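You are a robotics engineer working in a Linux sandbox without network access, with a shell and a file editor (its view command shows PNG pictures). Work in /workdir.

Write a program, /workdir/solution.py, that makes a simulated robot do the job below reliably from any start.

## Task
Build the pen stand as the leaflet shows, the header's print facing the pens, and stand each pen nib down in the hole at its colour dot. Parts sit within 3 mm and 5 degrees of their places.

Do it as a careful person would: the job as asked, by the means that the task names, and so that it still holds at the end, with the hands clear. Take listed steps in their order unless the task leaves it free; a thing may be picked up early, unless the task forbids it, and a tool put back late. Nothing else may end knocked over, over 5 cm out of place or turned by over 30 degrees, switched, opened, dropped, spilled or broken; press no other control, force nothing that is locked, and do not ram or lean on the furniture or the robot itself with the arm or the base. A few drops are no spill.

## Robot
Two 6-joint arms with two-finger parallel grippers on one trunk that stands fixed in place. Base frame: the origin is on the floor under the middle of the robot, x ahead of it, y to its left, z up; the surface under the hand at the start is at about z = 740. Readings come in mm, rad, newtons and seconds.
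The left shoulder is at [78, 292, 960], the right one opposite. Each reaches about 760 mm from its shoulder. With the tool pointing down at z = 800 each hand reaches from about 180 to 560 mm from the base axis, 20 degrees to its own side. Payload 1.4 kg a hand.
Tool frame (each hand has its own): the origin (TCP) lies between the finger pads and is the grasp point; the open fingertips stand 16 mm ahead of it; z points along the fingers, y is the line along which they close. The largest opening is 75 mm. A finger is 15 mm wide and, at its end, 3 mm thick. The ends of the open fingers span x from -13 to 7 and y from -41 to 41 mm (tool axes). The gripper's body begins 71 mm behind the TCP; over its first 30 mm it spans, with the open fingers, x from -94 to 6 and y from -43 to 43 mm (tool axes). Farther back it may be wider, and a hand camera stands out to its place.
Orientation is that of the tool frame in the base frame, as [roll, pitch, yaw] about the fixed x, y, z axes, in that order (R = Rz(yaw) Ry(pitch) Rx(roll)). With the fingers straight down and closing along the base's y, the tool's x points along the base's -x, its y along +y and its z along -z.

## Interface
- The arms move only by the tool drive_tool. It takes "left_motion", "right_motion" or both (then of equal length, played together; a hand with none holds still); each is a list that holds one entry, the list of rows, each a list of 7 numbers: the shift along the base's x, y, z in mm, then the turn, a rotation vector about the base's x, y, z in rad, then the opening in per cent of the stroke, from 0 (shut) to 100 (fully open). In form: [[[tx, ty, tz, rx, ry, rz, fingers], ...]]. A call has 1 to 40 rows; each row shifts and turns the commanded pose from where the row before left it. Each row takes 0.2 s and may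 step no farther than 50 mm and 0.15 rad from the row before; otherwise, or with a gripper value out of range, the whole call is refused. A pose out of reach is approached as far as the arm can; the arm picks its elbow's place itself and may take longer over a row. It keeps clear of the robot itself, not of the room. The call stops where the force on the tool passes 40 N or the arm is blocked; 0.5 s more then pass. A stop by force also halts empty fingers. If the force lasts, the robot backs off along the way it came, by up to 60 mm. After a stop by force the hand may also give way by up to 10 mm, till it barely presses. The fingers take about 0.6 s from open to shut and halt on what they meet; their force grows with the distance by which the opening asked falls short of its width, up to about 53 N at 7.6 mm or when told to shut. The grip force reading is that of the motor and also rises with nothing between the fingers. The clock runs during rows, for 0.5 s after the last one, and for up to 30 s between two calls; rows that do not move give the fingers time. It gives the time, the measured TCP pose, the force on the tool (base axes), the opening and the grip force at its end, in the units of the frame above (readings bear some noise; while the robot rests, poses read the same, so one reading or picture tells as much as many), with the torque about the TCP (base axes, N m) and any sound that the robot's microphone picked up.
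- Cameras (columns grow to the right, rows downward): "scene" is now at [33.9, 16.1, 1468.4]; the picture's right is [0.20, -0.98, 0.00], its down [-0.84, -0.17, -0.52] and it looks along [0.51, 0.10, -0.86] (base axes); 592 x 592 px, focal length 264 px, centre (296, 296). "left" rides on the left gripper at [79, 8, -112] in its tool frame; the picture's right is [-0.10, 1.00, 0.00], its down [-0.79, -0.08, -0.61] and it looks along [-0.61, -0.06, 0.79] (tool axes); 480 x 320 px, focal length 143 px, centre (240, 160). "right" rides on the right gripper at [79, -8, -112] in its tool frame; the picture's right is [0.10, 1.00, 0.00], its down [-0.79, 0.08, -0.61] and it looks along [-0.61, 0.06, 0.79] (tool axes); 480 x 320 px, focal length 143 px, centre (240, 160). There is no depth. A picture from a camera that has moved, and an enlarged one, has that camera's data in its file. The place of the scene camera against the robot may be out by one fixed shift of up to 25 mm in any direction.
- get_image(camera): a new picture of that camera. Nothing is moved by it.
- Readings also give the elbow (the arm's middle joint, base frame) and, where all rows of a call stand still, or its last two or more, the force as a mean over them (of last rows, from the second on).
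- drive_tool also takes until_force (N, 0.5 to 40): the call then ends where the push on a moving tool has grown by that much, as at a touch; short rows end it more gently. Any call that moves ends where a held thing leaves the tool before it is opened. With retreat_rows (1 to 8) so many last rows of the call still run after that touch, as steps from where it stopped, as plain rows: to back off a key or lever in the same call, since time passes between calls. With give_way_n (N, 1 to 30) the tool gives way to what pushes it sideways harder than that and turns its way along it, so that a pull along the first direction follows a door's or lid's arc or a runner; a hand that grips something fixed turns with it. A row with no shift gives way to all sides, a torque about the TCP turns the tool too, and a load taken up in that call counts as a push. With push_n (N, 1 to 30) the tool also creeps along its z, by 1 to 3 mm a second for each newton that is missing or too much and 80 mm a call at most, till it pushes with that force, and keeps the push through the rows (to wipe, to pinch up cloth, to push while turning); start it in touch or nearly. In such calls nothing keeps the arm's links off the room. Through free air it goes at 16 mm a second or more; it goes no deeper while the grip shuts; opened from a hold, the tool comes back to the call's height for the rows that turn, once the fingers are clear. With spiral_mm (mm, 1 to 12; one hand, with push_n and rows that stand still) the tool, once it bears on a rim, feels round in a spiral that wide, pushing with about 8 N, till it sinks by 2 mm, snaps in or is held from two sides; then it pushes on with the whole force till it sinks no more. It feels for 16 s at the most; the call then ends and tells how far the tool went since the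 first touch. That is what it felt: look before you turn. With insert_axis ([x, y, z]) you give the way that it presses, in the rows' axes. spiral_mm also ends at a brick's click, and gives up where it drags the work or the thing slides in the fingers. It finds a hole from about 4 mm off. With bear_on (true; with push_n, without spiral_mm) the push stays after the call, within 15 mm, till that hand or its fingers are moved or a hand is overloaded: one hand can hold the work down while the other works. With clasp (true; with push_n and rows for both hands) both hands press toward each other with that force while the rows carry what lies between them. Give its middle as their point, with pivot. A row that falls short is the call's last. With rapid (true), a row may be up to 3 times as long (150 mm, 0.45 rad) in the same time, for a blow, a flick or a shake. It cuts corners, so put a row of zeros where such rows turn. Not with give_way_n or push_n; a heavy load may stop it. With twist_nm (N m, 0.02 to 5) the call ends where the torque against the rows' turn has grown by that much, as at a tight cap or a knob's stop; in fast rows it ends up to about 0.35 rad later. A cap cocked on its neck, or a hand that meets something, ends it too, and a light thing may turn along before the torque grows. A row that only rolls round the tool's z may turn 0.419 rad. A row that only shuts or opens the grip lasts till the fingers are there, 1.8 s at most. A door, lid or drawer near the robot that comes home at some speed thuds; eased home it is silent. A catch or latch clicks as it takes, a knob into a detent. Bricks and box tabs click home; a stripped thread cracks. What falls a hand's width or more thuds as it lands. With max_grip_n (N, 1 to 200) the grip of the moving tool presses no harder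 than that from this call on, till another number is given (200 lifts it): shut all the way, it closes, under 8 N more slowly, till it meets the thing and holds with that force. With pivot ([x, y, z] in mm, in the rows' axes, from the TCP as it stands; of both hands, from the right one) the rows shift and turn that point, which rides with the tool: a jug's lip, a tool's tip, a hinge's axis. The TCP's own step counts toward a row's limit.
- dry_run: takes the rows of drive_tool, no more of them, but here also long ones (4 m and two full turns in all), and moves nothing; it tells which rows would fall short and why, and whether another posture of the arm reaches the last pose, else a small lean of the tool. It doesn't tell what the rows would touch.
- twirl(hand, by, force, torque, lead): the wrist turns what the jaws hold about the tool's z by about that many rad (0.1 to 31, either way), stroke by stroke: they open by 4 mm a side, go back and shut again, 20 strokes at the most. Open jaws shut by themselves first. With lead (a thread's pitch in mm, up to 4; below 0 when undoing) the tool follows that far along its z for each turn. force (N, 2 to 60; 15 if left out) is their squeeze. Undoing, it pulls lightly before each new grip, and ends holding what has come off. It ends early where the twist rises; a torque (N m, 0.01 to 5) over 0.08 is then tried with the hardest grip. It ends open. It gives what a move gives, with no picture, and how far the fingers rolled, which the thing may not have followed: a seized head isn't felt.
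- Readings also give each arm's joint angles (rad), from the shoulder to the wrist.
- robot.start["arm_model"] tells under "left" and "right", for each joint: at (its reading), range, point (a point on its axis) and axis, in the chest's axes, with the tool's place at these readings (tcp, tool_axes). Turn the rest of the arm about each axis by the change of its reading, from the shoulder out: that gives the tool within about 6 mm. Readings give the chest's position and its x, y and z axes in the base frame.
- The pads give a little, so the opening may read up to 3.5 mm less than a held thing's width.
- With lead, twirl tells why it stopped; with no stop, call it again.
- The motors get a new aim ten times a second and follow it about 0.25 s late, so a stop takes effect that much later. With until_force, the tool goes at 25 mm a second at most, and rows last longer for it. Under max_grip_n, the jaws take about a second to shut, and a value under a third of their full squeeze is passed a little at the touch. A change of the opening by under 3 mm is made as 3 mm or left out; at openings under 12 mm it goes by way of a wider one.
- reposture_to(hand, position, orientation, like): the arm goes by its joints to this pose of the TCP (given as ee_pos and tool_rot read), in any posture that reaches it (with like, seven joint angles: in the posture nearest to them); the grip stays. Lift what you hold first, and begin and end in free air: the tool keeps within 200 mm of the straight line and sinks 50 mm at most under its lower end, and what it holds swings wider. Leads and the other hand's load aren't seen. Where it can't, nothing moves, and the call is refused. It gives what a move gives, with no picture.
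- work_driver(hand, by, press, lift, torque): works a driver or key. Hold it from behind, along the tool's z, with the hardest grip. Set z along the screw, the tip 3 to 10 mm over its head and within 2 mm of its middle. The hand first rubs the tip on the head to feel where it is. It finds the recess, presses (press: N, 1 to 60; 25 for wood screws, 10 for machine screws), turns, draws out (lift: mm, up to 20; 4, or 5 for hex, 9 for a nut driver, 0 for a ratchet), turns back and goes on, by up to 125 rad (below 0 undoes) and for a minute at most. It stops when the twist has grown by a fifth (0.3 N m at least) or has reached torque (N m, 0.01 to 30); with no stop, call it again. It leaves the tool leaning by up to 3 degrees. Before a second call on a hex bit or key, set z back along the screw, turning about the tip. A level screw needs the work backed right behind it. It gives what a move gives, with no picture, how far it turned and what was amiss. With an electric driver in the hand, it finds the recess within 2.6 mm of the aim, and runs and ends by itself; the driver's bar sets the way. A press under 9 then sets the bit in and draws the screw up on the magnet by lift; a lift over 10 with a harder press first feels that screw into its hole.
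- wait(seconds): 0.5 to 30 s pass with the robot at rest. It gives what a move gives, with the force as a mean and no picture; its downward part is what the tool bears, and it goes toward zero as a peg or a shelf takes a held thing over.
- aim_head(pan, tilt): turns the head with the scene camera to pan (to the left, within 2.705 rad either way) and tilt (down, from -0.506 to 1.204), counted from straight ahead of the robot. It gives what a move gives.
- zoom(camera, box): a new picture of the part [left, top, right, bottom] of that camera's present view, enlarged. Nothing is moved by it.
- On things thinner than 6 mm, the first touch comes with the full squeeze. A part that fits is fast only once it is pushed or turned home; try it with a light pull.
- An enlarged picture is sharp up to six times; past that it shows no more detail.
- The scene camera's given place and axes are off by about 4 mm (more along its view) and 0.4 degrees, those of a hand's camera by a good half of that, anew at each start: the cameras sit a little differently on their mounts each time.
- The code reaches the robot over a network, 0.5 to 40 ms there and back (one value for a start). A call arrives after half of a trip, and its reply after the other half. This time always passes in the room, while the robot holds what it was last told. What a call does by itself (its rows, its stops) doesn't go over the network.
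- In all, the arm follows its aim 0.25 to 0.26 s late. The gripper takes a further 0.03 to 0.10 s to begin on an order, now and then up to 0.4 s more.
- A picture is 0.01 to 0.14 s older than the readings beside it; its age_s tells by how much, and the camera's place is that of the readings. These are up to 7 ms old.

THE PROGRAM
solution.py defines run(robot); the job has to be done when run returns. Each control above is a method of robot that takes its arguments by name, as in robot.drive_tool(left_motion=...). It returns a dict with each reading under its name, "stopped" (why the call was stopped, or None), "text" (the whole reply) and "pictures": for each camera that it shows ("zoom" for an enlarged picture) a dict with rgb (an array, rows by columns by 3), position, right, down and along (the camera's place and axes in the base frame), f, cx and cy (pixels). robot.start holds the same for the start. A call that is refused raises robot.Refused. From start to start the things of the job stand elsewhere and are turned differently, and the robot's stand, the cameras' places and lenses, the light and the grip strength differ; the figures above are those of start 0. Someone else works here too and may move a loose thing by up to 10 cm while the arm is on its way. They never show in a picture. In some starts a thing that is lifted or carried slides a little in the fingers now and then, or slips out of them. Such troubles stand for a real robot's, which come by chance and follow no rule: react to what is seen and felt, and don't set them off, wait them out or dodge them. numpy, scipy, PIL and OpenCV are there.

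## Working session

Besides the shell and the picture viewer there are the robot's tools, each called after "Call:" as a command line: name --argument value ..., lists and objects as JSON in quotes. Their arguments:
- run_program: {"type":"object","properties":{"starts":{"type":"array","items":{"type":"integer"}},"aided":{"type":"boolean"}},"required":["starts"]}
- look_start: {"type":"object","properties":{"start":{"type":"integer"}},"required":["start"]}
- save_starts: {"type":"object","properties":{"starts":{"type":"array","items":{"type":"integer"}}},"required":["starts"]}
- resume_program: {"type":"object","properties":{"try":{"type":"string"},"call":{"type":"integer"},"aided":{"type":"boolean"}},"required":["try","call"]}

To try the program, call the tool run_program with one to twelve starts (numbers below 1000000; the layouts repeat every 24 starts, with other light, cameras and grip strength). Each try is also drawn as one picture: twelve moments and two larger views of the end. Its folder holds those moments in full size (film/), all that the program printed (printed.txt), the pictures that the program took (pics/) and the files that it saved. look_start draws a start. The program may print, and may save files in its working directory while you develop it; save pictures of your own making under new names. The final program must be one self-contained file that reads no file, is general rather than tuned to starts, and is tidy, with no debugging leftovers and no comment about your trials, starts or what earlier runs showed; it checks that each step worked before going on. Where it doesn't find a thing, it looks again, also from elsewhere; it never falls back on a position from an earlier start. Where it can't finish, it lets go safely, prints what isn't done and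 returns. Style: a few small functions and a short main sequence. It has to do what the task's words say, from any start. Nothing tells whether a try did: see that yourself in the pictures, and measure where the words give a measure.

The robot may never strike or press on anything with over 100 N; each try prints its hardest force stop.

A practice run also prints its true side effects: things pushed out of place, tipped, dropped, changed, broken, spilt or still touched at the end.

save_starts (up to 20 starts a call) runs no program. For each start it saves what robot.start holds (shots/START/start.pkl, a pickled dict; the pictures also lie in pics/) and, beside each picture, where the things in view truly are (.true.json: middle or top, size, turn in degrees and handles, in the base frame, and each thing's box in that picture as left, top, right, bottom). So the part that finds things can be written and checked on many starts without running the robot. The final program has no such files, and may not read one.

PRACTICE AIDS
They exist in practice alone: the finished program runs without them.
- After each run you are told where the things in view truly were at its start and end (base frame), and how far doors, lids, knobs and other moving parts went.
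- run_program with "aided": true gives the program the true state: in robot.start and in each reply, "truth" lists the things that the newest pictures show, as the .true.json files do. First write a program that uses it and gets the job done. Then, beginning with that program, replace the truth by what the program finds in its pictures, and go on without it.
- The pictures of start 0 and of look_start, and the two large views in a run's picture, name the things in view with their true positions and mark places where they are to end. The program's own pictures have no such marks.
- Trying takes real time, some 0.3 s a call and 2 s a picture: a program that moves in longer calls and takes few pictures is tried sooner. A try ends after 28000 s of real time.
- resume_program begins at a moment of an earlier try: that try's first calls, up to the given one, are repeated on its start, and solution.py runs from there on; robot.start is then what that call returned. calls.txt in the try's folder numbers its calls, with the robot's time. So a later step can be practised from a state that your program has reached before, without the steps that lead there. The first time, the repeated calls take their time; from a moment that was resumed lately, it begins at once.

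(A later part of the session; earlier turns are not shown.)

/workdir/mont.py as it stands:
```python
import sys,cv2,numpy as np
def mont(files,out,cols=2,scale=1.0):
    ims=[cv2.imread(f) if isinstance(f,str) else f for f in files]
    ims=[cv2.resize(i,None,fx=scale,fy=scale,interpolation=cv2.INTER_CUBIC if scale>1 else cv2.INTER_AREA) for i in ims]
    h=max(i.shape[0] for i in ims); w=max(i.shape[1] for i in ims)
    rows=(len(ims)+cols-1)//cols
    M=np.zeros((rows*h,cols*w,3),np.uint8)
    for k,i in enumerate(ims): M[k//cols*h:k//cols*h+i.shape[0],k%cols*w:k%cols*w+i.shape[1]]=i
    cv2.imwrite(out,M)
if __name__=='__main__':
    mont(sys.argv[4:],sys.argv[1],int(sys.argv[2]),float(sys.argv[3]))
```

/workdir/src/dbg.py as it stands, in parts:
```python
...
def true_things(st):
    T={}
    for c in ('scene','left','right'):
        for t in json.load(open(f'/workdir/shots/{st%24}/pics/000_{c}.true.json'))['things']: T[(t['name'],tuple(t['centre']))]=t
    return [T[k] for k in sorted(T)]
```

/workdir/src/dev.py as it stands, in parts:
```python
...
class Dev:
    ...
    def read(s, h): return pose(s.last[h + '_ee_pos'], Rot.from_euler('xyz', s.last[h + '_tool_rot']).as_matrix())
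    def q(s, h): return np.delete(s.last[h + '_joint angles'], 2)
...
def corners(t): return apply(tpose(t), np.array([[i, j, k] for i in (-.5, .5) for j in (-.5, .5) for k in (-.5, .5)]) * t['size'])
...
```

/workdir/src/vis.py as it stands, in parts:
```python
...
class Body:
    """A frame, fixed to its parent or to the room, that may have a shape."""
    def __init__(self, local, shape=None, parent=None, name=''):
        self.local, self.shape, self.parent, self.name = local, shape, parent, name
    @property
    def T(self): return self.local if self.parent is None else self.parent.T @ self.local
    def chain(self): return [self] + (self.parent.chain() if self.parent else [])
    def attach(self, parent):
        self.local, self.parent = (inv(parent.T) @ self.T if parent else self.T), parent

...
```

Call:
run_program --starts '[14]' --aided true

```text
start 14: the program ran to its end; ended at 31 s after 23 calls; force stops 0; side effects: none; picture: runs/010_start14/film.png
truly, at the start (base frame, mm): pen stand base middle [422.0, -42.0, 751.0], turned 159.0 degrees; side panel middle [319.0, 270.0, 809.0], turned -11.0 degrees; side panel middle [372.0, 257.0, 809.0], turned 169.0 degrees; header board middle [438.0, 253.0, 871.0], turned -101.0 degrees; step block middle [245.0, 71.0, 763.0], turned 70.0 degrees; three-hole plate middle [332.0, -342.0, 757.0], turned -96.0 degrees; two-hole plate middle [253.0, -334.0, 757.0], turned -96.0 degrees; stick pen middle [442.0, -264.0, 820.0], turned -76.0 degrees; stick pen middle [452.0, -305.0, 820.0], turned -76.0 degrees; stick pen middle [462.0, -346.0, 820.0], turned -76.0 degrees; stick pen middle [472.0, -386.0, 820.0], turned -76.0 degrees; stick pen middle [482.0, -427.0, 820.0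], turned -76.0 degrees; plate rest middle [293.0, -338.0, 747.0], turned -96.0 degrees; pen block middle [461.0, -344.0, 760.0], turned -76.0 degrees; slotted block middle [379.0, 265.0, 753.0], turned -101.0 degrees
truly, at the end (base frame, mm): pen stand base middle [423.0, -115.0, 751.0], turned -104.0 degrees; side panel middle [319.0, 270.0, 809.0], turned -11.0 degrees; side panel middle [372.0, 257.0, 809.0], turned 169.0 degrees; header board middle [438.0, 253.0, 871.0], turned -101.0 degrees; step block middle [245.0, 71.0, 763.0], turned 70.0 degrees; three-hole plate middle [332.0, -342.0, 757.0], turned -96.0 degrees; two-hole plate middle [253.0, -334.0, 757.0], turned -96.0 degrees; stick pen middle [442.0, -264.0, 820.0], turned -76.0 degrees; stick pen middle [452.0, -305.0, 820.0], turned -76.0 degrees; stick pen middle [462.0, -346.0, 820.0], turned -76.0 degrees; stick pen middle [472.0, -386.0, 820.0], turned -76.0 degrees; stick pen middle [482.0, -427.0, 820.0], turned -76.0 degrees; plate rest middle [293.0, -338.0, 747.0], turned -96.0 degrees; slotted block middle [379.0, 265.0, 753.0], turned -101.0 degrees; short ruler middle [303.0, 803.0, 842.0], turned 84.0 degrees; pen block middle [461.0, -344.0, 760.0], turned -76.0 degrees
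(318, np.float64(0.9520958083832335)) [ 1.8 -0.9 -1.4]
(284, np.float64(0.8502994011976048)) [ 2.6 -0.9 -1.7]
(array([1.5, 0.6, 6.4]), array([-0. , -0.4,  0.4]))
30.4 49.9
(array([-2.7,  4.2,  2.6]), array([ 0.4,  0.1, -1.1])) [-1.2, 0.6, -0.8] [-0.01, 0.05, -0.17] 30.4 ([420.0, -56.0, 751.0], -177.0, 0)
(array([-1.8,  3.6,  2.6]), array([ 0.9,  0.1, -1.3])) [-2.2, 0.2, 0.2] [-0.04, 0.11, -0.17] 30.4 ([421.0, -76.0, 751.0], -153.0, 0)
(array([-0.2,  3.6,  2.6]), array([ 1.1,  0. , -2. ])) [-1.6, -0.3, 0.1] [0.05, 0.14, -0.24] 30.4 ([424.0, -96.0, 751.0], -129.0, 0)
(array([-0.1,  5.1,  3.5]), array([ 1.6, -0.2, -2.2])) [3.2, 3.1, 2.2] [-0.07, 0.27, -0.3] 30.4 ([423.0, -115.0, 751.0], -104.0, 0)
```

```bash
cd /workdir
cat > src/kin.py <<'E'
import numpy as np
import cv2
from scipy.linalg import block_diag
from scipy.spatial import ConvexHull
from scipy.spatial.transform import Rotation as Rot

# ---------------------------------------------------------------- frames

X, Y, Z = np.eye(3)
DOWN = np.diag([-1.0, 1.0, -1.0])
TABLE = 740.0


def rx(a):
    return np.array([[1, 0, 0], [0, np.cos(a), -np.sin(a)], [0, np.sin(a), np.cos(a)]])


def ry(a):
    return np.array([[np.cos(a), 0, np.sin(a)], [0, 1, 0], [-np.sin(a), 0, np.cos(a)]])


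def rz(a):
    return np.array([[np.cos(a), -np.sin(a), 0], [np.sin(a), np.cos(a), 0], [0, 0, 1]])


def expm(v):
    return cv2.Rodrigues(np.array(v, float))[0]


def rotvec(R):
    return Rot.from_matrix(R).as_rotvec()


def pose(p=(0, 0, 0), R=np.eye(3)):
    T = np.eye(4)
    T[:3, :3], T[:3, 3] = R, p
    return T


def flat(x, y, yaw, z=TABLE):
    return pose((x, y, z), rz(yaw))


def yaw_of(T):
    return np.arctan2(T[1, 0], T[0, 0])


def inv(T):
    return pose(-T[:3, :3].T @ T[:3, 3], T[:3, :3].T)


def apply(T, P):
    return np.asarray(P, float) @ T[:3, :3].T + T[:3, 3]


def twist(T):
    return np.r_[T[:3, 3], rotvec(T[:3, :3])]


def blend(A, B, t):
    return pose(A[:3, 3] + t * (B[:3, 3] - A[:3, 3]), expm(t * rotvec(B[:3, :3] @ A[:3, :3].T)) @ A[:3, :3])


def norm(v):
    return np.linalg.norm(v, axis=-1)


def unit(v):
    return np.asarray(v, float) / np.maximum(norm(v), 1e-9)[..., None]


def wrap(a):
    return (a + np.pi) % (2 * np.pi) - np.pi


# ---------------------------------------------------------------- arm kinematics

SIGN = {'left': -1, 'right': 1}
LOW = np.array([-2.583, -1.536, 0.45, -1.536, 0.035, -2.059])
HIGH = np.array([3.019, 2.059, 3.054, 1.536, 3.107, 2.059])


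def link_frames(hand, q):
    """The frames of the six links; the last one is the tool's."""
    s = SIGN[hand]
    T1 = pose((60, -300 * s, 960), rz(s * q[0]))
    T2 = T1 @ pose((20, 0, 0), ry(q[1]))
    T3 = T2 @ pose((0, 0, 264), ry(q[2]))
    T4 = T3 @ pose((-60, 0, 245), ry(q[3]))
    T5 = T4 @ pose((0, 0, 74), rx(s * (q[4] - np.pi / 2)))
    return T1, T2, T3, T4, T5, T5 @ pose(R=rz(s * q[5])) @ pose((44, 0, 166.3))


def fk(hand, q):
    return link_frames(hand, q)[-1]


def ik(hand, T):
    """Joint angles for one tool pose or an array of them; far outside the ranges where there are none."""
    s, fore = SIGN[hand], np.hypot(60, 245)
    x, z = T[..., :3, 0], T[..., :3, 2]
    w = T[..., :3, 3] - 44 * x - 166.3 * z - (60, -300 * s, 960)
    yaw = np.arctan2(w[..., 1], w[..., 0])
    c, n = np.cos(yaw), np.sin(yaw)
    xr, xt, zr, zt = (v[..., 0] * a + v[..., 1] * b for v in (x, z) for a, b in ((c, n), (-n, c)))
    pitch, side = np.arctan2(zr, z[..., 2]) % (2 * np.pi), np.arcsin(np.clip(-zt, -1, 1))
    sp, cp = np.sin(pitch), np.cos(pitch)
    roll = np.arctan2(xt * np.cos(side) + (xr * sp + x[..., 2] * cp) * np.sin(side), xr * cp - x[..., 2] * sp)
    r, h = np.hypot(w[..., 0], w[..., 1]) - 20 - 74 * sp, w[..., 2] - 74 * cp
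    bend = (r * r + h * h - 264 ** 2 - fore ** 2) / (2 * 264 * fore)
    e = np.arccos(np.clip(bend, -1, 1))
    q2 = np.arctan2(r, h) - np.arctan2(fore * np.sin(e), 264 + fore * np.cos(e))
    q3 = e + np.arctan2(60, 245) - np.maximum(bend - 1, 0)
    return np.stack([s * yaw, q2, q3, pitch - q2 - q3, np.pi / 2 + s * side, s * roll], -1)


def slack(q):
    """How far the joints are from the ends of their ranges."""
    return np.minimum(q - LOW, HIGH - q).min(-1)


E
cat > src/shapes.py <<'E'
# ---------------------------------------------------------------- shapes

class Solid:
    """The convex hull of some points."""

    def __init__(self, points):
        self.corners = np.array(points, float)
        hull = ConvexHull(self.corners)
        self.faces, self.triangles = np.unique(hull.equations.round(5), axis=0), self.corners[hull.simplices]
        self.centre = (self.corners.min(0) + self.corners.max(0)) / 2
        self.radius = norm(self.corners - self.centre).max()

    def skin(self, step):
        """Points all over the surface, about a step apart."""
        points = [self.corners]
        for t in self.triangles:
            n = int(norm(t - np.roll(t, 1, 0)).max() / step * 2) + 1
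            points.append(np.array([(i, j, n - i - j) for i in range(n + 1) for j in range(n + 1 - i)]) @ t / n)
        points = np.vstack(points)
        keep = np.unique(np.round(points / step), axis=0, return_index=True)[1]
        return np.vstack([self.corners, points[keep]])


def box(xs, ys, zs):
    return Solid([(x, y, z) for x in xs for y in ys for z in zs])


def rod(x, y, r, zs):
    return Solid([(x + r * np.cos(a), y + r * np.sin(a), z) for a in np.arange(8) * np.pi / 4 for z in zs])


def rect(x, y, w, h, z):
    return [(x + i * w / 2, y + j * h / 2, z) for i, j in ((-1, -1), (1, -1), (1, 1), (-1, 1))]


class Shape:
    """The solids that a thing fills, and sample points on its edges.

    A sample holds its place, the edge's direction, the normals of the two faces that meet there,
    the direction to the brighter side if that is known, and a radius if it is the outline of a rod.
    """

    def __init__(self, *solids, step=8):
        self.solids, self.step, self.samples, self._skin = solids, step, np.zeros((0, 16)), None

    @property
    def skin(self):
        if self._skin is None:
            self._skin = np.vstack([s.skin(self.step) for s in self.solids])
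        return self._skin

    def edge(self, a, b, n1, n2, bright=(0, 0, 0), radius=0, step=5):
        a, b = np.array(a, float), np.array(b, float)
        n = max(1, round(norm(b - a) / step))
        self.samples = np.vstack([self.samples] + [[*(a + (i + 0.5) / n * (b - a)), *unit(b - a), *n1, *n2, *bright, radius]
                                                   for i in range(n)])
        return self

    def prism(self, loop, normal, depth, bright=0, step=5):
        """A flat outline, anticlockwise about its normal, drawn out by depth against that normal."""
        top = np.array(loop, float)
        ahead, down = np.roll(top, -1, 0), -depth * normal
        outs = unit(np.cross(ahead - top, normal))
        for a, b, out, before in zip(top, ahead, outs, np.roll(outs, 1, 0)):
            self.edge(a, b, normal, out, -out * bright, step=step)
            self.edge(a + down, b + down, -normal, out, step=step)
            self.edge(a, a + down, out, before, step=step)
        return self

    def opening(self, loop, bright=1, step=5):
        """The rim of an opening in a top face. It shows sharply only from the side that hides its wall."""
        loop = np.array(loop, float)
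        for a, b in zip(loop, np.roll(loop, -1, 0)):
            out = unit(np.cross(b - a, Z))
            self.edge(a, b, unit(out + 0.2 * Z), unit(out + 0.2 * Z), out * bright, step=step)
        return self

    def bore(self, x, y, z, r, bright=1):
        return self.opening([(x + r * np.cos(a), y + r * np.sin(a), z) for a in np.arange(16) * np.pi / 8], bright)


def slab(w, d, h, bright=0):
    return Shape(box((-w / 2, w / 2), (-d / 2, d / 2), (0, h))).prism(rect(0, 0, w, d, h), Z, h, bright)


def base_shape():
    s = slab(196, 140, 22, bright=1)
    s.solids = (box((-98, 98), (-70, 70), (0, 14)), box((-98, 98), (-70, -3.5), (14, 22)), box((-98, 98), (39.5, 70), (14, 22)),
                box((-98, -66.5), (-4, 40), (14, 22)), box((66.5, 98), (-4, 40), (14, 22)))
    for opening in ((-80, -10, 7.6, 82.6), (80, -10, 7.6, 82.6), (0, 56, 122.6, 5.6), (0, 18, 134.6, 44.6)):
        s.opening(rect(*opening, 22))
    for x in FRONT_HOLES:
        s.bore(x, -38, 22, 7.1)
    return s


def panel_shape():
    outline = [(-40, 0), (40, 0), (40, 15), (54, 15), (54, 107), (39, 107), (39, 117), (17, 117), (17, 107), (2, 107),
               (2, 65), (-17, 65), (-17, 75), (-39, 75), (-39, 65), (-52, 65), (-52, 15), (-40, 15)]
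    fields = (((-40, 40), (0, 15)), ((-52, 54), (15, 65)), ((2, 54), (65, 107)), ((17, 39), (107, 117)), ((-39, -17), (65, 75)))
    return Shape(*(box((-2.5, 2.5), *f) for f in fields)).prism([(2.5, y, z) for y, z in outline], X, 5, step=4)


def header_shape():
    outline = [(-60, 0), (60, 0), (60, 15), (75, 15), (75, 240), (-75, 240), (-75, 15), (-60, 15)]
    s = Shape(box((-60, 60), (-1.5, 1.5), (0, 15)), box((-75, 75), (-1.5, 1.5), (15, 240)), step=10)
    return s.prism([(x, -1.5, z) for x, z in outline], -Y, 3).edge((-75, -1.5, 185), (75, -1.5, 185), -Y, -Y, -Z)


def block_shape():
    s = slab(132, 42, 46)
    for x in BACK_HOLES:
        s.bore(x, 0, 46, 7.1)
    return s


def plate_shape(holes):
    s = slab(184, 46, 6)
    for x in (-80, 80):
        s.opening(rect(x, 0, 5.6, 22.6, 5), bright=0, step=3)
    for x in holes:
        s.bore(x, 0, 5, 6.1, bright=0)
    return s


def pen_shape():
    s = Shape(rod(0, 0, 5.5, (10, 148)), step=6)
    for side in (-1, 1):
        s.edge((0, 0, 14), (0, 0, 146), Z, Z, radius=5.5 * side, step=4)
    return s


def finger_shape(s):
    def part(*outline):
        return Solid([(x, s * y, z) for x, z, thick in outline for y in (0, thick)])
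    return Shape(part((-6, 16, 2.5), (5, 16, 2.5), (6, -4, 6), (-23, -4, 6)),
                 part((6, -4, 6), (-23, -4, 6), (6, -60, 26), (-68, -60, 26)),
                 part((-50, -36, 17), (-95, -60, 27), (-95, -72, 27), (6, -72, 27), (6, -60, 27)), step=6)


def palm_shape(s):
    lens = pose((88, 8 * s, -119), ry(-0.657))
    return Shape(box((-95, 6), (-45, 45), (-92, -63)), rod(-44, 0, 31, (-196, -92)), box((-95, -70), (-16, 16), (-112, -92)),
                 box((-15, 80), (-7 + 4 * s, 7 + 4 * s), (-128, -117)),
                 Solid(apply(lens, box((-12, 12), (-12, 12), (-12, 10)).corners)), step=12)


FRONT_HOLES, BACK_HOLES, SPARE_HOLES = (-46, 0, 46), (-30, 30), (-84, -42, 0, 42, 84)
LINKS = {1: Shape(box((-38, 38), (-40, 40), (-35, 295)), step=25),
         2: Shape(box((-95, -25), (-36, 36), (20, 275)), box((-60, 35), (-36, 36), (-35, 60)), step=25),
         3: Shape(Solid([(x, y, z) for y in (-34, 34) for x, z in ((32, -25), (-25, -32), (-105, 45), (-105, 105), (-30, 105))]), step=20)}


class Body:
    """A frame, fixed to its parent or to the room, that may have a shape."""

    def __init__(self, local, shape=None, parent=None, name=''):
        self.local, self.shape, self.parent, self.name = local, shape, parent, name

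    @property
    def T(self):
        return self.local if self.parent is None else self.parent.T @ self.local

    def chain(self):
        return [self] + (self.parent.chain() if self.parent else [])

    def attach(self, parent):
        self.local, self.parent = inv(parent.T) @ self.T if parent else self.T, parent


class Obstacles:
    """The solids of some bodies, and the table top, as they stand now."""

    def __init__(self, bodies, table=True):
        self.faces, centres, radii, self.table = [], [np.zeros((0, 3))], [], table
        for body in bodies:
            T = body.T
            for s in body.shape.solids:
                self.faces.append((s.faces @ inv(T)).astype(np.float32))
                centres.append(apply(T, s.centre))
                radii.append(s.radius)
        self.centres, self.radii = np.vstack(centres), np.array(radii)

    def gap(self, points, far=30.0):
        """The least distance of the points from anything, up to far."""
        low, high = points.min(0), points.max(0)
        best = min(far, low[2] - TABLE) if self.table else far
        near = np.flatnonzero(norm(self.centres - self.centres.clip(low, high)) - self.radii < far)
        points = points.T.astype(np.float32)
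        for i in near:
            best = min(best, (self.faces[i][:, :3] @ points + self.faces[i][:, 3:]).max(0).min())
        return best


E
cat > /tmp/study.py <<'E'
for f in ('kin','shapes'): exec(open(f'/workdir/src/{f}.py').read())
exec(open('/workdir/src/dbg.py').read())
import time,pickle
SH=dict(base=base_shape(),panel=panel_shape(),header=header_shape(),block=block_shape(),p3=plate_shape(FRONT_HOLES),p2=plate_shape(BACK_HOLES),pen=pen_shape(),rack=slab(170,170,26),pb=slab(220,50,40),rest=Shape(box((-66,-54),(-75,75),(0,14)),box((54,66),(-75,75),(0,14)),box((-54,54),(-8,8),(0,7))))
FING={s:finger_shape(s) for s in (-1,1)}; PALM={h:palm_shape(-SIGN[h]) for h in SIGN}
def hand_pts(h,w): return np.vstack([FING[s].skin+(0,s*w/2,0) for s in (-1,1)]+[PALM[h].skin])
def world(st):
    tt=true_things(st); g=lambda n:[flat(*t['centre'][:2],np.radians(t['yaw'])) for t in tt if n in t['name']][0]
    R=g('slotted'); P=g('pen block'); S=g('plate rest')
    W=dict(base=Body(g('stand base'),SH['base']),rack=Body(R,SH['rack']),pb=Body(P,SH['pb']),rest=Body(S,SH['rest']),block=Body(g('step block'),SH['block']),
      pa=Body(R@flat(8,-60,np.pi/2,11),SH['panel']),pb2=Body(R@flat(8,-5,-np.pi/2,11),SH['panel']),header=Body(R@pose((0,54.5,11),rx(-.04)),SH['header']),
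      p3=Body(S@pose((0,40,14)),SH['p3']),p2=Body(S@pose((0,-40,14)),SH['p2']))
    for i,x in enumerate(SPARE_HOLES): W['pen%d'%i]=Body(P@pose((x,0,6)),SH['pen'])
    return W
def gr(p,yaw,tilt): return pose(p,rz(yaw)@ry(-np.radians(tilt))@DOWN)
pi=np.pi
GR=dict(panel=[(gr((0,y,z),a,t),abs(t)) for y,z in ((28,98),(12,92),(44,92),(44,70),(-28,56),(-42,52),(-8,53)) for a in (pi/2,-pi/2) for t in range(-70,71,10)],
 header=[(gr((x,0,z),a,t),abs(t)) for x,z in [(x,228) for x in (-62,-30,0,30,62)]+[(x,z) for x in (-65,65) for z in (200,170,140,110,80)] for a in (0,pi) for t in range(-90,91,10)],
 block=[(gr((x,0,33),a,t),abs(t)) for x in (-45,-25,0,25,45) for a in (0,pi) for t in range(-50,51,10)],
 plate=[(gr((x,0,0),a,t)@pose((0,0,-16))@pose((6 if t<0 else -5,0,0)),abs(t)) for x in (-88,-84,-78,-70,-50,-25,0,25,50,70,78,84,88) for a in (0,pi) for t in range(-50,56,5)],
 pen=[(gr((0,0,133),a,t),abs(t)) for a in np.arange(24)*pi/12 for t in range(0,71,10)])
# name, family, goals, width, lift, drop
STEPS=[('pa','panel',[pose((80,-10,7)),pose((-80,-10,7))],24,30,30),('pb2','panel',[pose((-80,-10,7)),pose((80,-10,7))],24,30,30),('block','block',[flat(0,18,a,14) for a in(0,pi)],56,20,100),('header','header',[pose((0,56,7))],24,30,30),
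 ('p3','plate',[flat(0,-38,a,72) for a in (0,pi)],54,20,25),('p2','plate',[flat(0,18,a,114) for a in (0,pi)],54,20,25)]+[('pen%d'%i,'pen',[pose(p)],24,45,d) for i,p,d in((0,(-30,18,40),92),(3,(30,18,40),92),(2,(-46,-38,6),84),(4,(0,-38,6),84),(1,(46,-38,6),84))]
def way(T,up): return np.stack([T,pose((0,0,up/2))@T,pose((0,0,up))@T,T@pose((0,0,-35))])
def clear(h,w,T,obs,up,own):
    pts=hand_pts(h,w); Ws=way(T,up)
    return min(min(obs.gap(apply(V,pts),12) for V in Ws),own.gap(apply(T,PALM[h].skin),12))
PL={}
placed=[Body(flat(0,0,0),SH['base'])]
W=world(0)
for n,fam,goals,w,lift,drop in STEPS:
    obs=Obstacles(placed); sh=W[n].shape
    for h in SIGN:
        PL[n,h]=np.array([[clear(h,w,flat(0,0,0)@g@G,obs,drop,Obstacles([Body(flat(0,0,0)@g,sh)])) for G,_ in GR[fam]] for g in goals[:1 if fam=='panel' else 2]])
    placed.append(Body(flat(0,0,0)@goals[0],sh))
    print(n,(PL[n,'left']>3).sum(),PL[n,'left'].size)
PK={}
for st in range(24):
    W=world(st); gone=['base']; row=[]
    for n,fam,goals,w,lift,drop in STEPS:
        gone.append(n); obs=Obstacles([b for k,b in W.items() if k not in gone]); own=Obstacles([W[n]])
        for h in SIGN:
            m=np.array([slack(ik(h,way(W[n].T@G,lift))).min() for G,_ in GR[fam]])
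            c=np.array([clear(h,w,W[n].T@G,obs,0,own) if mm>0 else -9 for (G,_),mm in zip(GR[fam],m)])
            PK[st,n,h]=(m,c); ok=c>3
            if fam in('panel','header') and h=='left' or fam=='plate': row.append('%s%s %.2f'%(n,h[0],m[ok].max() if ok.any() else -1))
    print(st,*row)
pickle.dump((PL,PK),open('/tmp/study.pkl','wb'))
E
time python3 /tmp/study.py
```

```text
pa 187 210
pb2 187 210
block 48 220
header 274 570
p3 216 1144
p2 16 1144
pen0 40 192
pen3 38 192
pen2 123 192
pen4 101 192
pen1 115 192
0 pal 0.88 pb2l 0.95 headerl 0.55 p3l 1.12 p3r 1.08 p2l 1.23 p2r 1.00
1 pal 0.76 pb2l 0.72 headerl 0.18 p3l 0.93 p3r 0.85 p2l 1.12 p2r 0.83
2 pal 0.74 pb2l 0.79 headerl 0.29 p3l 0.65 p3r 1.04 p2l 0.95 p2r 0.97
3 pal 0.79 pb2l 0.80 headerl 0.34 p3l 1.15 p3r 0.84 p2l 1.22 p2r 0.86
4 pal 0.89 pb2l 0.79 headerl 0.28 p3l 1.02 p3r 0.87 p2l 1.17 p2r 0.90
5 pal 1.09 pb2l 1.08 headerl 0.70 p3l 0.55 p3r 0.91 p2l 0.90 p2r 0.92
6 pal 0.74 pb2l 0.84 headerl 0.44 p3l 1.19 p3r 1.06 p2l 1.24 p2r 0.97
7 pal 0.72 pb2l 0.60 headerl -1.00 p3l 1.07 p3r 0.88 p2l 1.14 p2r 0.92
8 pal 0.73 pb2l 0.69 headerl 0.09 p3l -1.00 p3r 1.11 p2l 0.75 p2r 1.02
9 pal 0.70 pb2l 0.61 headerl -1.00 p3l 0.85 p3r 0.94 p2l 1.06 p2r 0.92
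10 pal 0.73 pb2l 0.83 headerl 0.34 p3l 0.85 p3r 0.94 p2l 1.05 p2r 0.81
11 pal 0.73 pb2l 0.83 headerl 0.36 p3l 1.11 p3r 1.01 p2l 1.23 p2r 0.92
12 pal 0.99 pb2l 1.04 headerl 0.67 p3l 0.75 p3r 0.86 p2l 1.07 p2r 0.89
13 pal 1.04 pb2l 0.96 headerl 0.53 p3l 0.87 p3r 0.97 p2l 1.07 p2r 0.89
14 pal 0.78 pb2l 0.74 headerl 0.26 p3l 0.81 p3r 0.89 p2l 1.06 p2r 0.77
15 pal 0.81 pb2l 0.91 headerl 0.48 p3l 1.11 p3r 1.02 p2l 1.23 p2r 1.03
16 pal 0.92 pb2l 0.92 headerl 0.49 p3l 1.10 p3r 0.92 p2l 1.17 p2r 0.80
17 pal 0.79 pb2l 0.81 headerl 0.35 p3l 0.50 p3r 0.92 p2l 0.90 p2r 0.82
18 pal 0.64 pb2l 0.50 headerl -1.00 p3l 0.26 p3r 0.87 p2l 0.85 p2r 0.95
19 pal 0.64 pb2l 0.49 headerl -1.00 p3l 0.56 p3r 1.01 p2l 0.91 p2r 0.91
20 pal 0.73 pb2l 0.81 headerl 0.36 p3l 1.04 p3r 0.95 p2l 1.22 p2r 0.85
21 pal 0.80 pb2l 0.77 headerl 0.31 p3l 0.97 p3r 0.73 p2l 1.13 p2r 0.86
22 pal 0.77 pb2l 0.69 headerl 0.17 p3l 0.85 p3r 0.98 p2l 1.06 p2r 0.89
23 pal 0.69 pb2l 0.55 headerl -1.00 p3l 1.03 p3r 1.00 p2l 1.19 p2r 0.93
real	1m4.197s
user	1m3.926s
sys	0m0.112s
```

```bash
cd /workdir && ls && cat src/kin.py && cat src/shapes.py
```

```text
fitkin.py
mont.py
pics
runs
shots
solution.py
src
start0
tab.py
tab.txt
import numpy as np
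import cv2
from scipy.linalg import block_diag
from scipy.spatial import ConvexHull
from scipy.spatial.transform import Rotation as Rot

# ---------------------------------------------------------------- frames

X, Y, Z = np.eye(3)
DOWN = np.diag([-1.0, 1.0, -1.0])
TABLE = 740.0


def rx(a):
    return np.array([[1, 0, 0], [0, np.cos(a), -np.sin(a)], [0, np.sin(a), np.cos(a)]])


def ry(a):
    return np.array([[np.cos(a), 0, np.sin(a)], [0, 1, 0], [-np.sin(a), 0, np.cos(a)]])


def rz(a):
    return np.array([[np.cos(a), -np.sin(a), 0], [np.sin(a), np.cos(a), 0], [0, 0, 1]])


def expm(v):
    return cv2.Rodrigues(np.array(v, float))[0]


def rotvec(R):
    return Rot.from_matrix(R).as_rotvec()


def pose(p=(0, 0, 0), R=np.eye(3)):
    T = np.eye(4)
    T[:3, :3], T[:3, 3] = R, p
    return T


def flat(x, y, yaw, z=TABLE):
    return pose((x, y, z), rz(yaw))


def yaw_of(T):
    return np.arctan2(T[1, 0], T[0, 0])


def inv(T):
    return pose(-T[:3, :3].T @ T[:3, 3], T[:3, :3].T)


def apply(T, P):
    return np.asarray(P, float) @ T[:3, :3].T + T[:3, 3]


def twist(T):
    return np.r_[T[:3, 3], rotvec(T[:3, :3])]


def blend(A, B, t):
    return pose(A[:3, 3] + t * (B[:3, 3] - A[:3, 3]), expm(t * rotvec(B[:3, :3] @ A[:3, :3].T)) @ A[:3, :3])


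def norm(v):
    return np.linalg.norm(v, axis=-1)


def unit(v):
    return np.asarray(v, float) / np.maximum(norm(v), 1e-9)[..., None]


def wrap(a):
    return (a + np.pi) % (2 * np.pi) - np.pi


# ---------------------------------------------------------------- arm kinematics

SIGN = {'left': -1, 'right': 1}
LOW = np.array([-2.583, -1.536, 0.45, -1.536, 0.035, -2.059])
HIGH = np.array([3.019, 2.059, 3.054, 1.536, 3.107, 2.059])


def link_frames(hand, q):
    """The frames of the six links; the last one is the tool's."""
    s = SIGN[hand]
    T1 = pose((60, -300 * s, 960), rz(s * q[0]))
    T2 = T1 @ pose((20, 0, 0), ry(q[1]))
    T3 = T2 @ pose((0, 0, 264), ry(q[2]))
    T4 = T3 @ pose((-60, 0, 245), ry(q[3]))
    T5 = T4 @ pose((0, 0, 74), rx(s * (q[4] - np.pi / 2)))
    return T1, T2, T3, T4, T5, T5 @ pose(R=rz(s * q[5])) @ pose((44, 0, 166.3))


def fk(hand, q):
    return link_frames(hand, q)[-1]


def ik(hand, T):
    """Joint angles for one tool pose or an array of them; far outside the ranges where there are none."""
    s, fore = SIGN[hand], np.hypot(60, 245)
    x, z = T[..., :3, 0], T[..., :3, 2]
    w = T[..., :3, 3] - 44 * x - 166.3 * z - (60, -300 * s, 960)
    yaw = np.arctan2(w[..., 1], w[..., 0])
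    c, n = np.cos(yaw), np.sin(yaw)
    xr, xt, zr, zt = (v[..., 0] * a + v[..., 1] * b for v in (x, z) for a, b in ((c, n), (-n, c)))
    pitch, side = np.arctan2(zr, z[..., 2]) % (2 * np.pi), np.arcsin(np.clip(-zt, -1, 1))
    sp, cp = np.sin(pitch), np.cos(pitch)
    roll = np.arctan2(xt * np.cos(side) + (xr * sp + x[..., 2] * cp) * np.sin(side), xr * cp - x[..., 2] * sp)
    r, h = np.hypot(w[..., 0], w[..., 1]) - 20 - 74 * sp, w[..., 2] - 74 * cp
    bend = (r * r + h * h - 264 ** 2 - fore ** 2) / (2 * 264 * fore)
    e = np.arccos(np.clip(bend, -1, 1))
    q2 = np.arctan2(r, h) - np.arctan2(fore * np.sin(e), 264 + fore * np.cos(e))
    q3 = e + np.arctan2(60, 245) - np.maximum(bend - 1, 0)
    return np.stack([s * yaw, q2, q3, pitch - q2 - q3, np.pi / 2 + s * side, s * roll], -1)


def slack(q):
    """How far the joints are from the ends of their ranges."""
    return np.minimum(q - LOW, HIGH - q).min(-1)


# ---------------------------------------------------------------- shapes

class Solid:
    """The convex hull of some points."""

    def __init__(self, points):
        self.corners = np.array(points, float)
        hull = ConvexHull(self.corners)
        self.faces, self.triangles = np.unique(hull.equations.round(5), axis=0), self.corners[hull.simplices]
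        self.centre = (self.corners.min(0) + self.corners.max(0)) / 2
        self.radius = norm(self.corners - self.centre).max()

    def skin(self, step):
        """Points all over the surface, about a step apart."""
        points = [self.corners]
        for t in self.triangles:
            n = int(norm(t - np.roll(t, 1, 0)).max() / step * 2) + 1
            points.append(np.array([(i, j, n - i - j) for i in range(n + 1) for j in range(n + 1 - i)]) @ t / n)
        points = np.vstack(points)
        keep = np.unique(np.round(points / step), axis=0, return_index=True)[1]
        return np.vstack([self.corners, points[keep]])


def box(xs, ys, zs):
    return Solid([(x, y, z) for x in xs for y in ys for z in zs])


def rod(x, y, r, zs):
    return Solid([(x + r * np.cos(a), y + r * np.sin(a), z) for a in np.arange(8) * np.pi / 4 for z in zs])


def rect(x, y, w, h, z):
    return [(x + i * w / 2, y + j * h / 2, z) for i, j in ((-1, -1), (1, -1), (1, 1), (-1, 1))]


class Shape:
    """The solids that a thing fills, and sample points on its edges.

    A sample holds its place, the edge's direction, the normals of the two faces that meet there,
    the direction to the brighter side if that is known, and a radius if it is the outline of a rod.
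    """

    def __init__(self, *solids, step=8):
        self.solids, self.step, self.samples, self._skin = solids, step, np.zeros((0, 16)), None

    @property
    def skin(self):
        if self._skin is None:
            self._skin = np.vstack([s.skin(self.step) for s in self.solids])
        return self._skin

    def edge(self, a, b, n1, n2, bright=(0, 0, 0), radius=0, step=5):
        a, b = np.array(a, float), np.array(b, float)
        n = max(1, round(norm(b - a) / step))
        self.samples = np.vstack([self.samples] + [[*(a + (i + 0.5) / n * (b - a)), *unit(b - a), *n1, *n2, *bright, radius]
                                                   for i in range(n)])
        return self

    def prism(self, loop, normal, depth, bright=0, step=5):
        """A flat outline, anticlockwise about its normal, drawn out by depth against that normal."""
        top = np.array(loop, float)
        ahead, down = np.roll(top, -1, 0), -depth * normal
        outs = unit(np.cross(ahead - top, normal))
        for a, b, out, before in zip(top, ahead, outs, np.roll(outs, 1, 0)):
            self.edge(a, b, normal, out, -out * bright, step=step)
            self.edge(a + down, b + down, -normal, out, step=step)
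            self.edge(a, a + down, out, before, step=step)
        return self

    def opening(self, loop, bright=1, step=5):
        """The rim of an opening in a top face. It shows sharply only from the side that hides its wall."""
        loop = np.array(loop, float)
        for a, b in zip(loop, np.roll(loop, -1, 0)):
            out = unit(np.cross(b - a, Z))
            self.edge(a, b, unit(out + 0.2 * Z), unit(out + 0.2 * Z), out * bright, step=step)
        return self

    def bore(self, x, y, z, r, bright=1):
        return self.opening([(x + r * np.cos(a), y + r * np.sin(a), z) for a in np.arange(16) * np.pi / 8], bright)


def slab(w, d, h, bright=0):
    return Shape(box((-w / 2, w / 2), (-d / 2, d / 2), (0, h))).prism(rect(0, 0, w, d, h), Z, h, bright)


def base_shape():
    s = slab(196, 140, 22, bright=1)
    s.solids = (box((-98, 98), (-70, 70), (0, 14)), box((-98, 98), (-70, -3.5), (14, 22)), box((-98, 98), (39.5, 70), (14, 22)),
                box((-98, -66.5), (-4, 40), (14, 22)), box((66.5, 98), (-4, 40), (14, 22)))
    for opening in ((-80, -10, 7.6, 82.6), (80, -10, 7.6, 82.6), (0, 56, 122.6, 5.6), (0, 18, 134.6, 44.6)):
        s.opening(rect(*opening, 22))
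    for x in FRONT_HOLES:
        s.bore(x, -38, 22, 7.1)
    return s


def panel_shape():
    outline = [(-40, 0), (40, 0), (40, 15), (54, 15), (54, 107), (39, 107), (39, 117), (17, 117), (17, 107), (2, 107),
               (2, 65), (-17, 65), (-17, 75), (-39, 75), (-39, 65), (-52, 65), (-52, 15), (-40, 15)]
    fields = (((-40, 40), (0, 15)), ((-52, 54), (15, 65)), ((2, 54), (65, 107)), ((17, 39), (107, 117)), ((-39, -17), (65, 75)))
    return Shape(*(box((-2.5, 2.5), *f) for f in fields)).prism([(2.5, y, z) for y, z in outline], X, 5, step=4)


def header_shape():
    outline = [(-60, 0), (60, 0), (60, 15), (75, 15), (75, 240), (-75, 240), (-75, 15), (-60, 15)]
    s = Shape(box((-60, 60), (-1.5, 1.5), (0, 15)), box((-75, 75), (-1.5, 1.5), (15, 240)), step=10)
    return s.prism([(x, -1.5, z) for x, z in outline], -Y, 3).edge((-75, -1.5, 185), (75, -1.5, 185), -Y, -Y, -Z)


def block_shape():
    s = slab(132, 42, 46)
    for x in BACK_HOLES:
        s.bore(x, 0, 46, 7.1)
    return s


def plate_shape(holes):
    s = slab(184, 46, 6)
    for x in (-80, 80):
        s.opening(rect(x, 0, 5.6, 22.6, 5), bright=0, step=3)
    for x in holes:
        s.bore(x, 0, 5, 6.1, bright=0)
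    return s


def pen_shape():
    s = Shape(rod(0, 0, 5.5, (10, 148)), step=6)
    for side in (-1, 1):
        s.edge((0, 0, 14), (0, 0, 146), Z, Z, radius=5.5 * side, step=4)
    return s


def finger_shape(s):
    def part(*outline):
        return Solid([(x, s * y, z) for x, z, thick in outline for y in (0, thick)])
    return Shape(part((-6, 16, 2.5), (5, 16, 2.5), (6, -4, 6), (-23, -4, 6)),
                 part((6, -4, 6), (-23, -4, 6), (6, -60, 26), (-68, -60, 26)),
                 part((-50, -36, 17), (-95, -60, 27), (-95, -72, 27), (6, -72, 27), (6, -60, 27)), step=6)


def palm_shape(s):
    lens = pose((88, 8 * s, -119), ry(-0.657))
    return Shape(box((-95, 6), (-45, 45), (-92, -63)), rod(-44, 0, 31, (-196, -92)), box((-95, -70), (-16, 16), (-112, -92)),
                 box((-15, 80), (-7 + 4 * s, 7 + 4 * s), (-128, -117)),
                 Solid(apply(lens, box((-12, 12), (-12, 12), (-12, 10)).corners)), step=12)


FRONT_HOLES, BACK_HOLES, SPARE_HOLES = (-46, 0, 46), (-30, 30), (-84, -42, 0, 42, 84)
LINKS = {1: Shape(box((-38, 38), (-40, 40), (-35, 295)), step=25),
         2: Shape(box((-95, -25), (-36, 36), (20, 275)), box((-60, 35), (-36, 36), (-35, 60)), step=25),
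         3: Shape(Solid([(x, y, z) for y in (-34, 34) for x, z in ((32, -25), (-25, -32), (-105, 45), (-105, 105), (-30, 105))]), step=20)}


class Body:
    """A frame, fixed to its parent or to the room, that may have a shape."""

    def __init__(self, local, shape=None, parent=None, name=''):
        self.local, self.shape, self.parent, self.name = local, shape, parent, name

    @property
    def T(self):
        return self.local if self.parent is None else self.parent.T @ self.local

    def chain(self):
        return [self] + (self.parent.chain() if self.parent else [])

    def attach(self, parent):
        self.local, self.parent = inv(parent.T) @ self.T if parent else self.T, parent


class Obstacles:
    """The solids of some bodies, and the table top, as they stand now."""

    def __init__(self, bodies, table=True):
        self.faces, centres, radii, self.table = [], [np.zeros((0, 3))], [], table
        for body in bodies:
            T = body.T
            for s in body.shape.solids:
                self.faces.append((s.faces @ inv(T)).astype(np.float32))
                centres.append(apply(T, s.centre))
                radii.append(s.radius)
        self.centres, self.radii = np.vstack(centres), np.array(radii)

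    def gap(self, points, far=30.0):
        """The least distance of the points from anything, up to far."""
        low, high = points.min(0), points.max(0)
        best = min(far, low[2] - TABLE) if self.table else far
        near = np.flatnonzero(norm(self.centres - self.centres.clip(low, high)) - self.radii < far)
        points = points.T.astype(np.float32)
        for i in near:
            best = min(best, (self.faces[i][:, :3] @ points + self.faces[i][:, 3:]).max(0).min())
        return best
```

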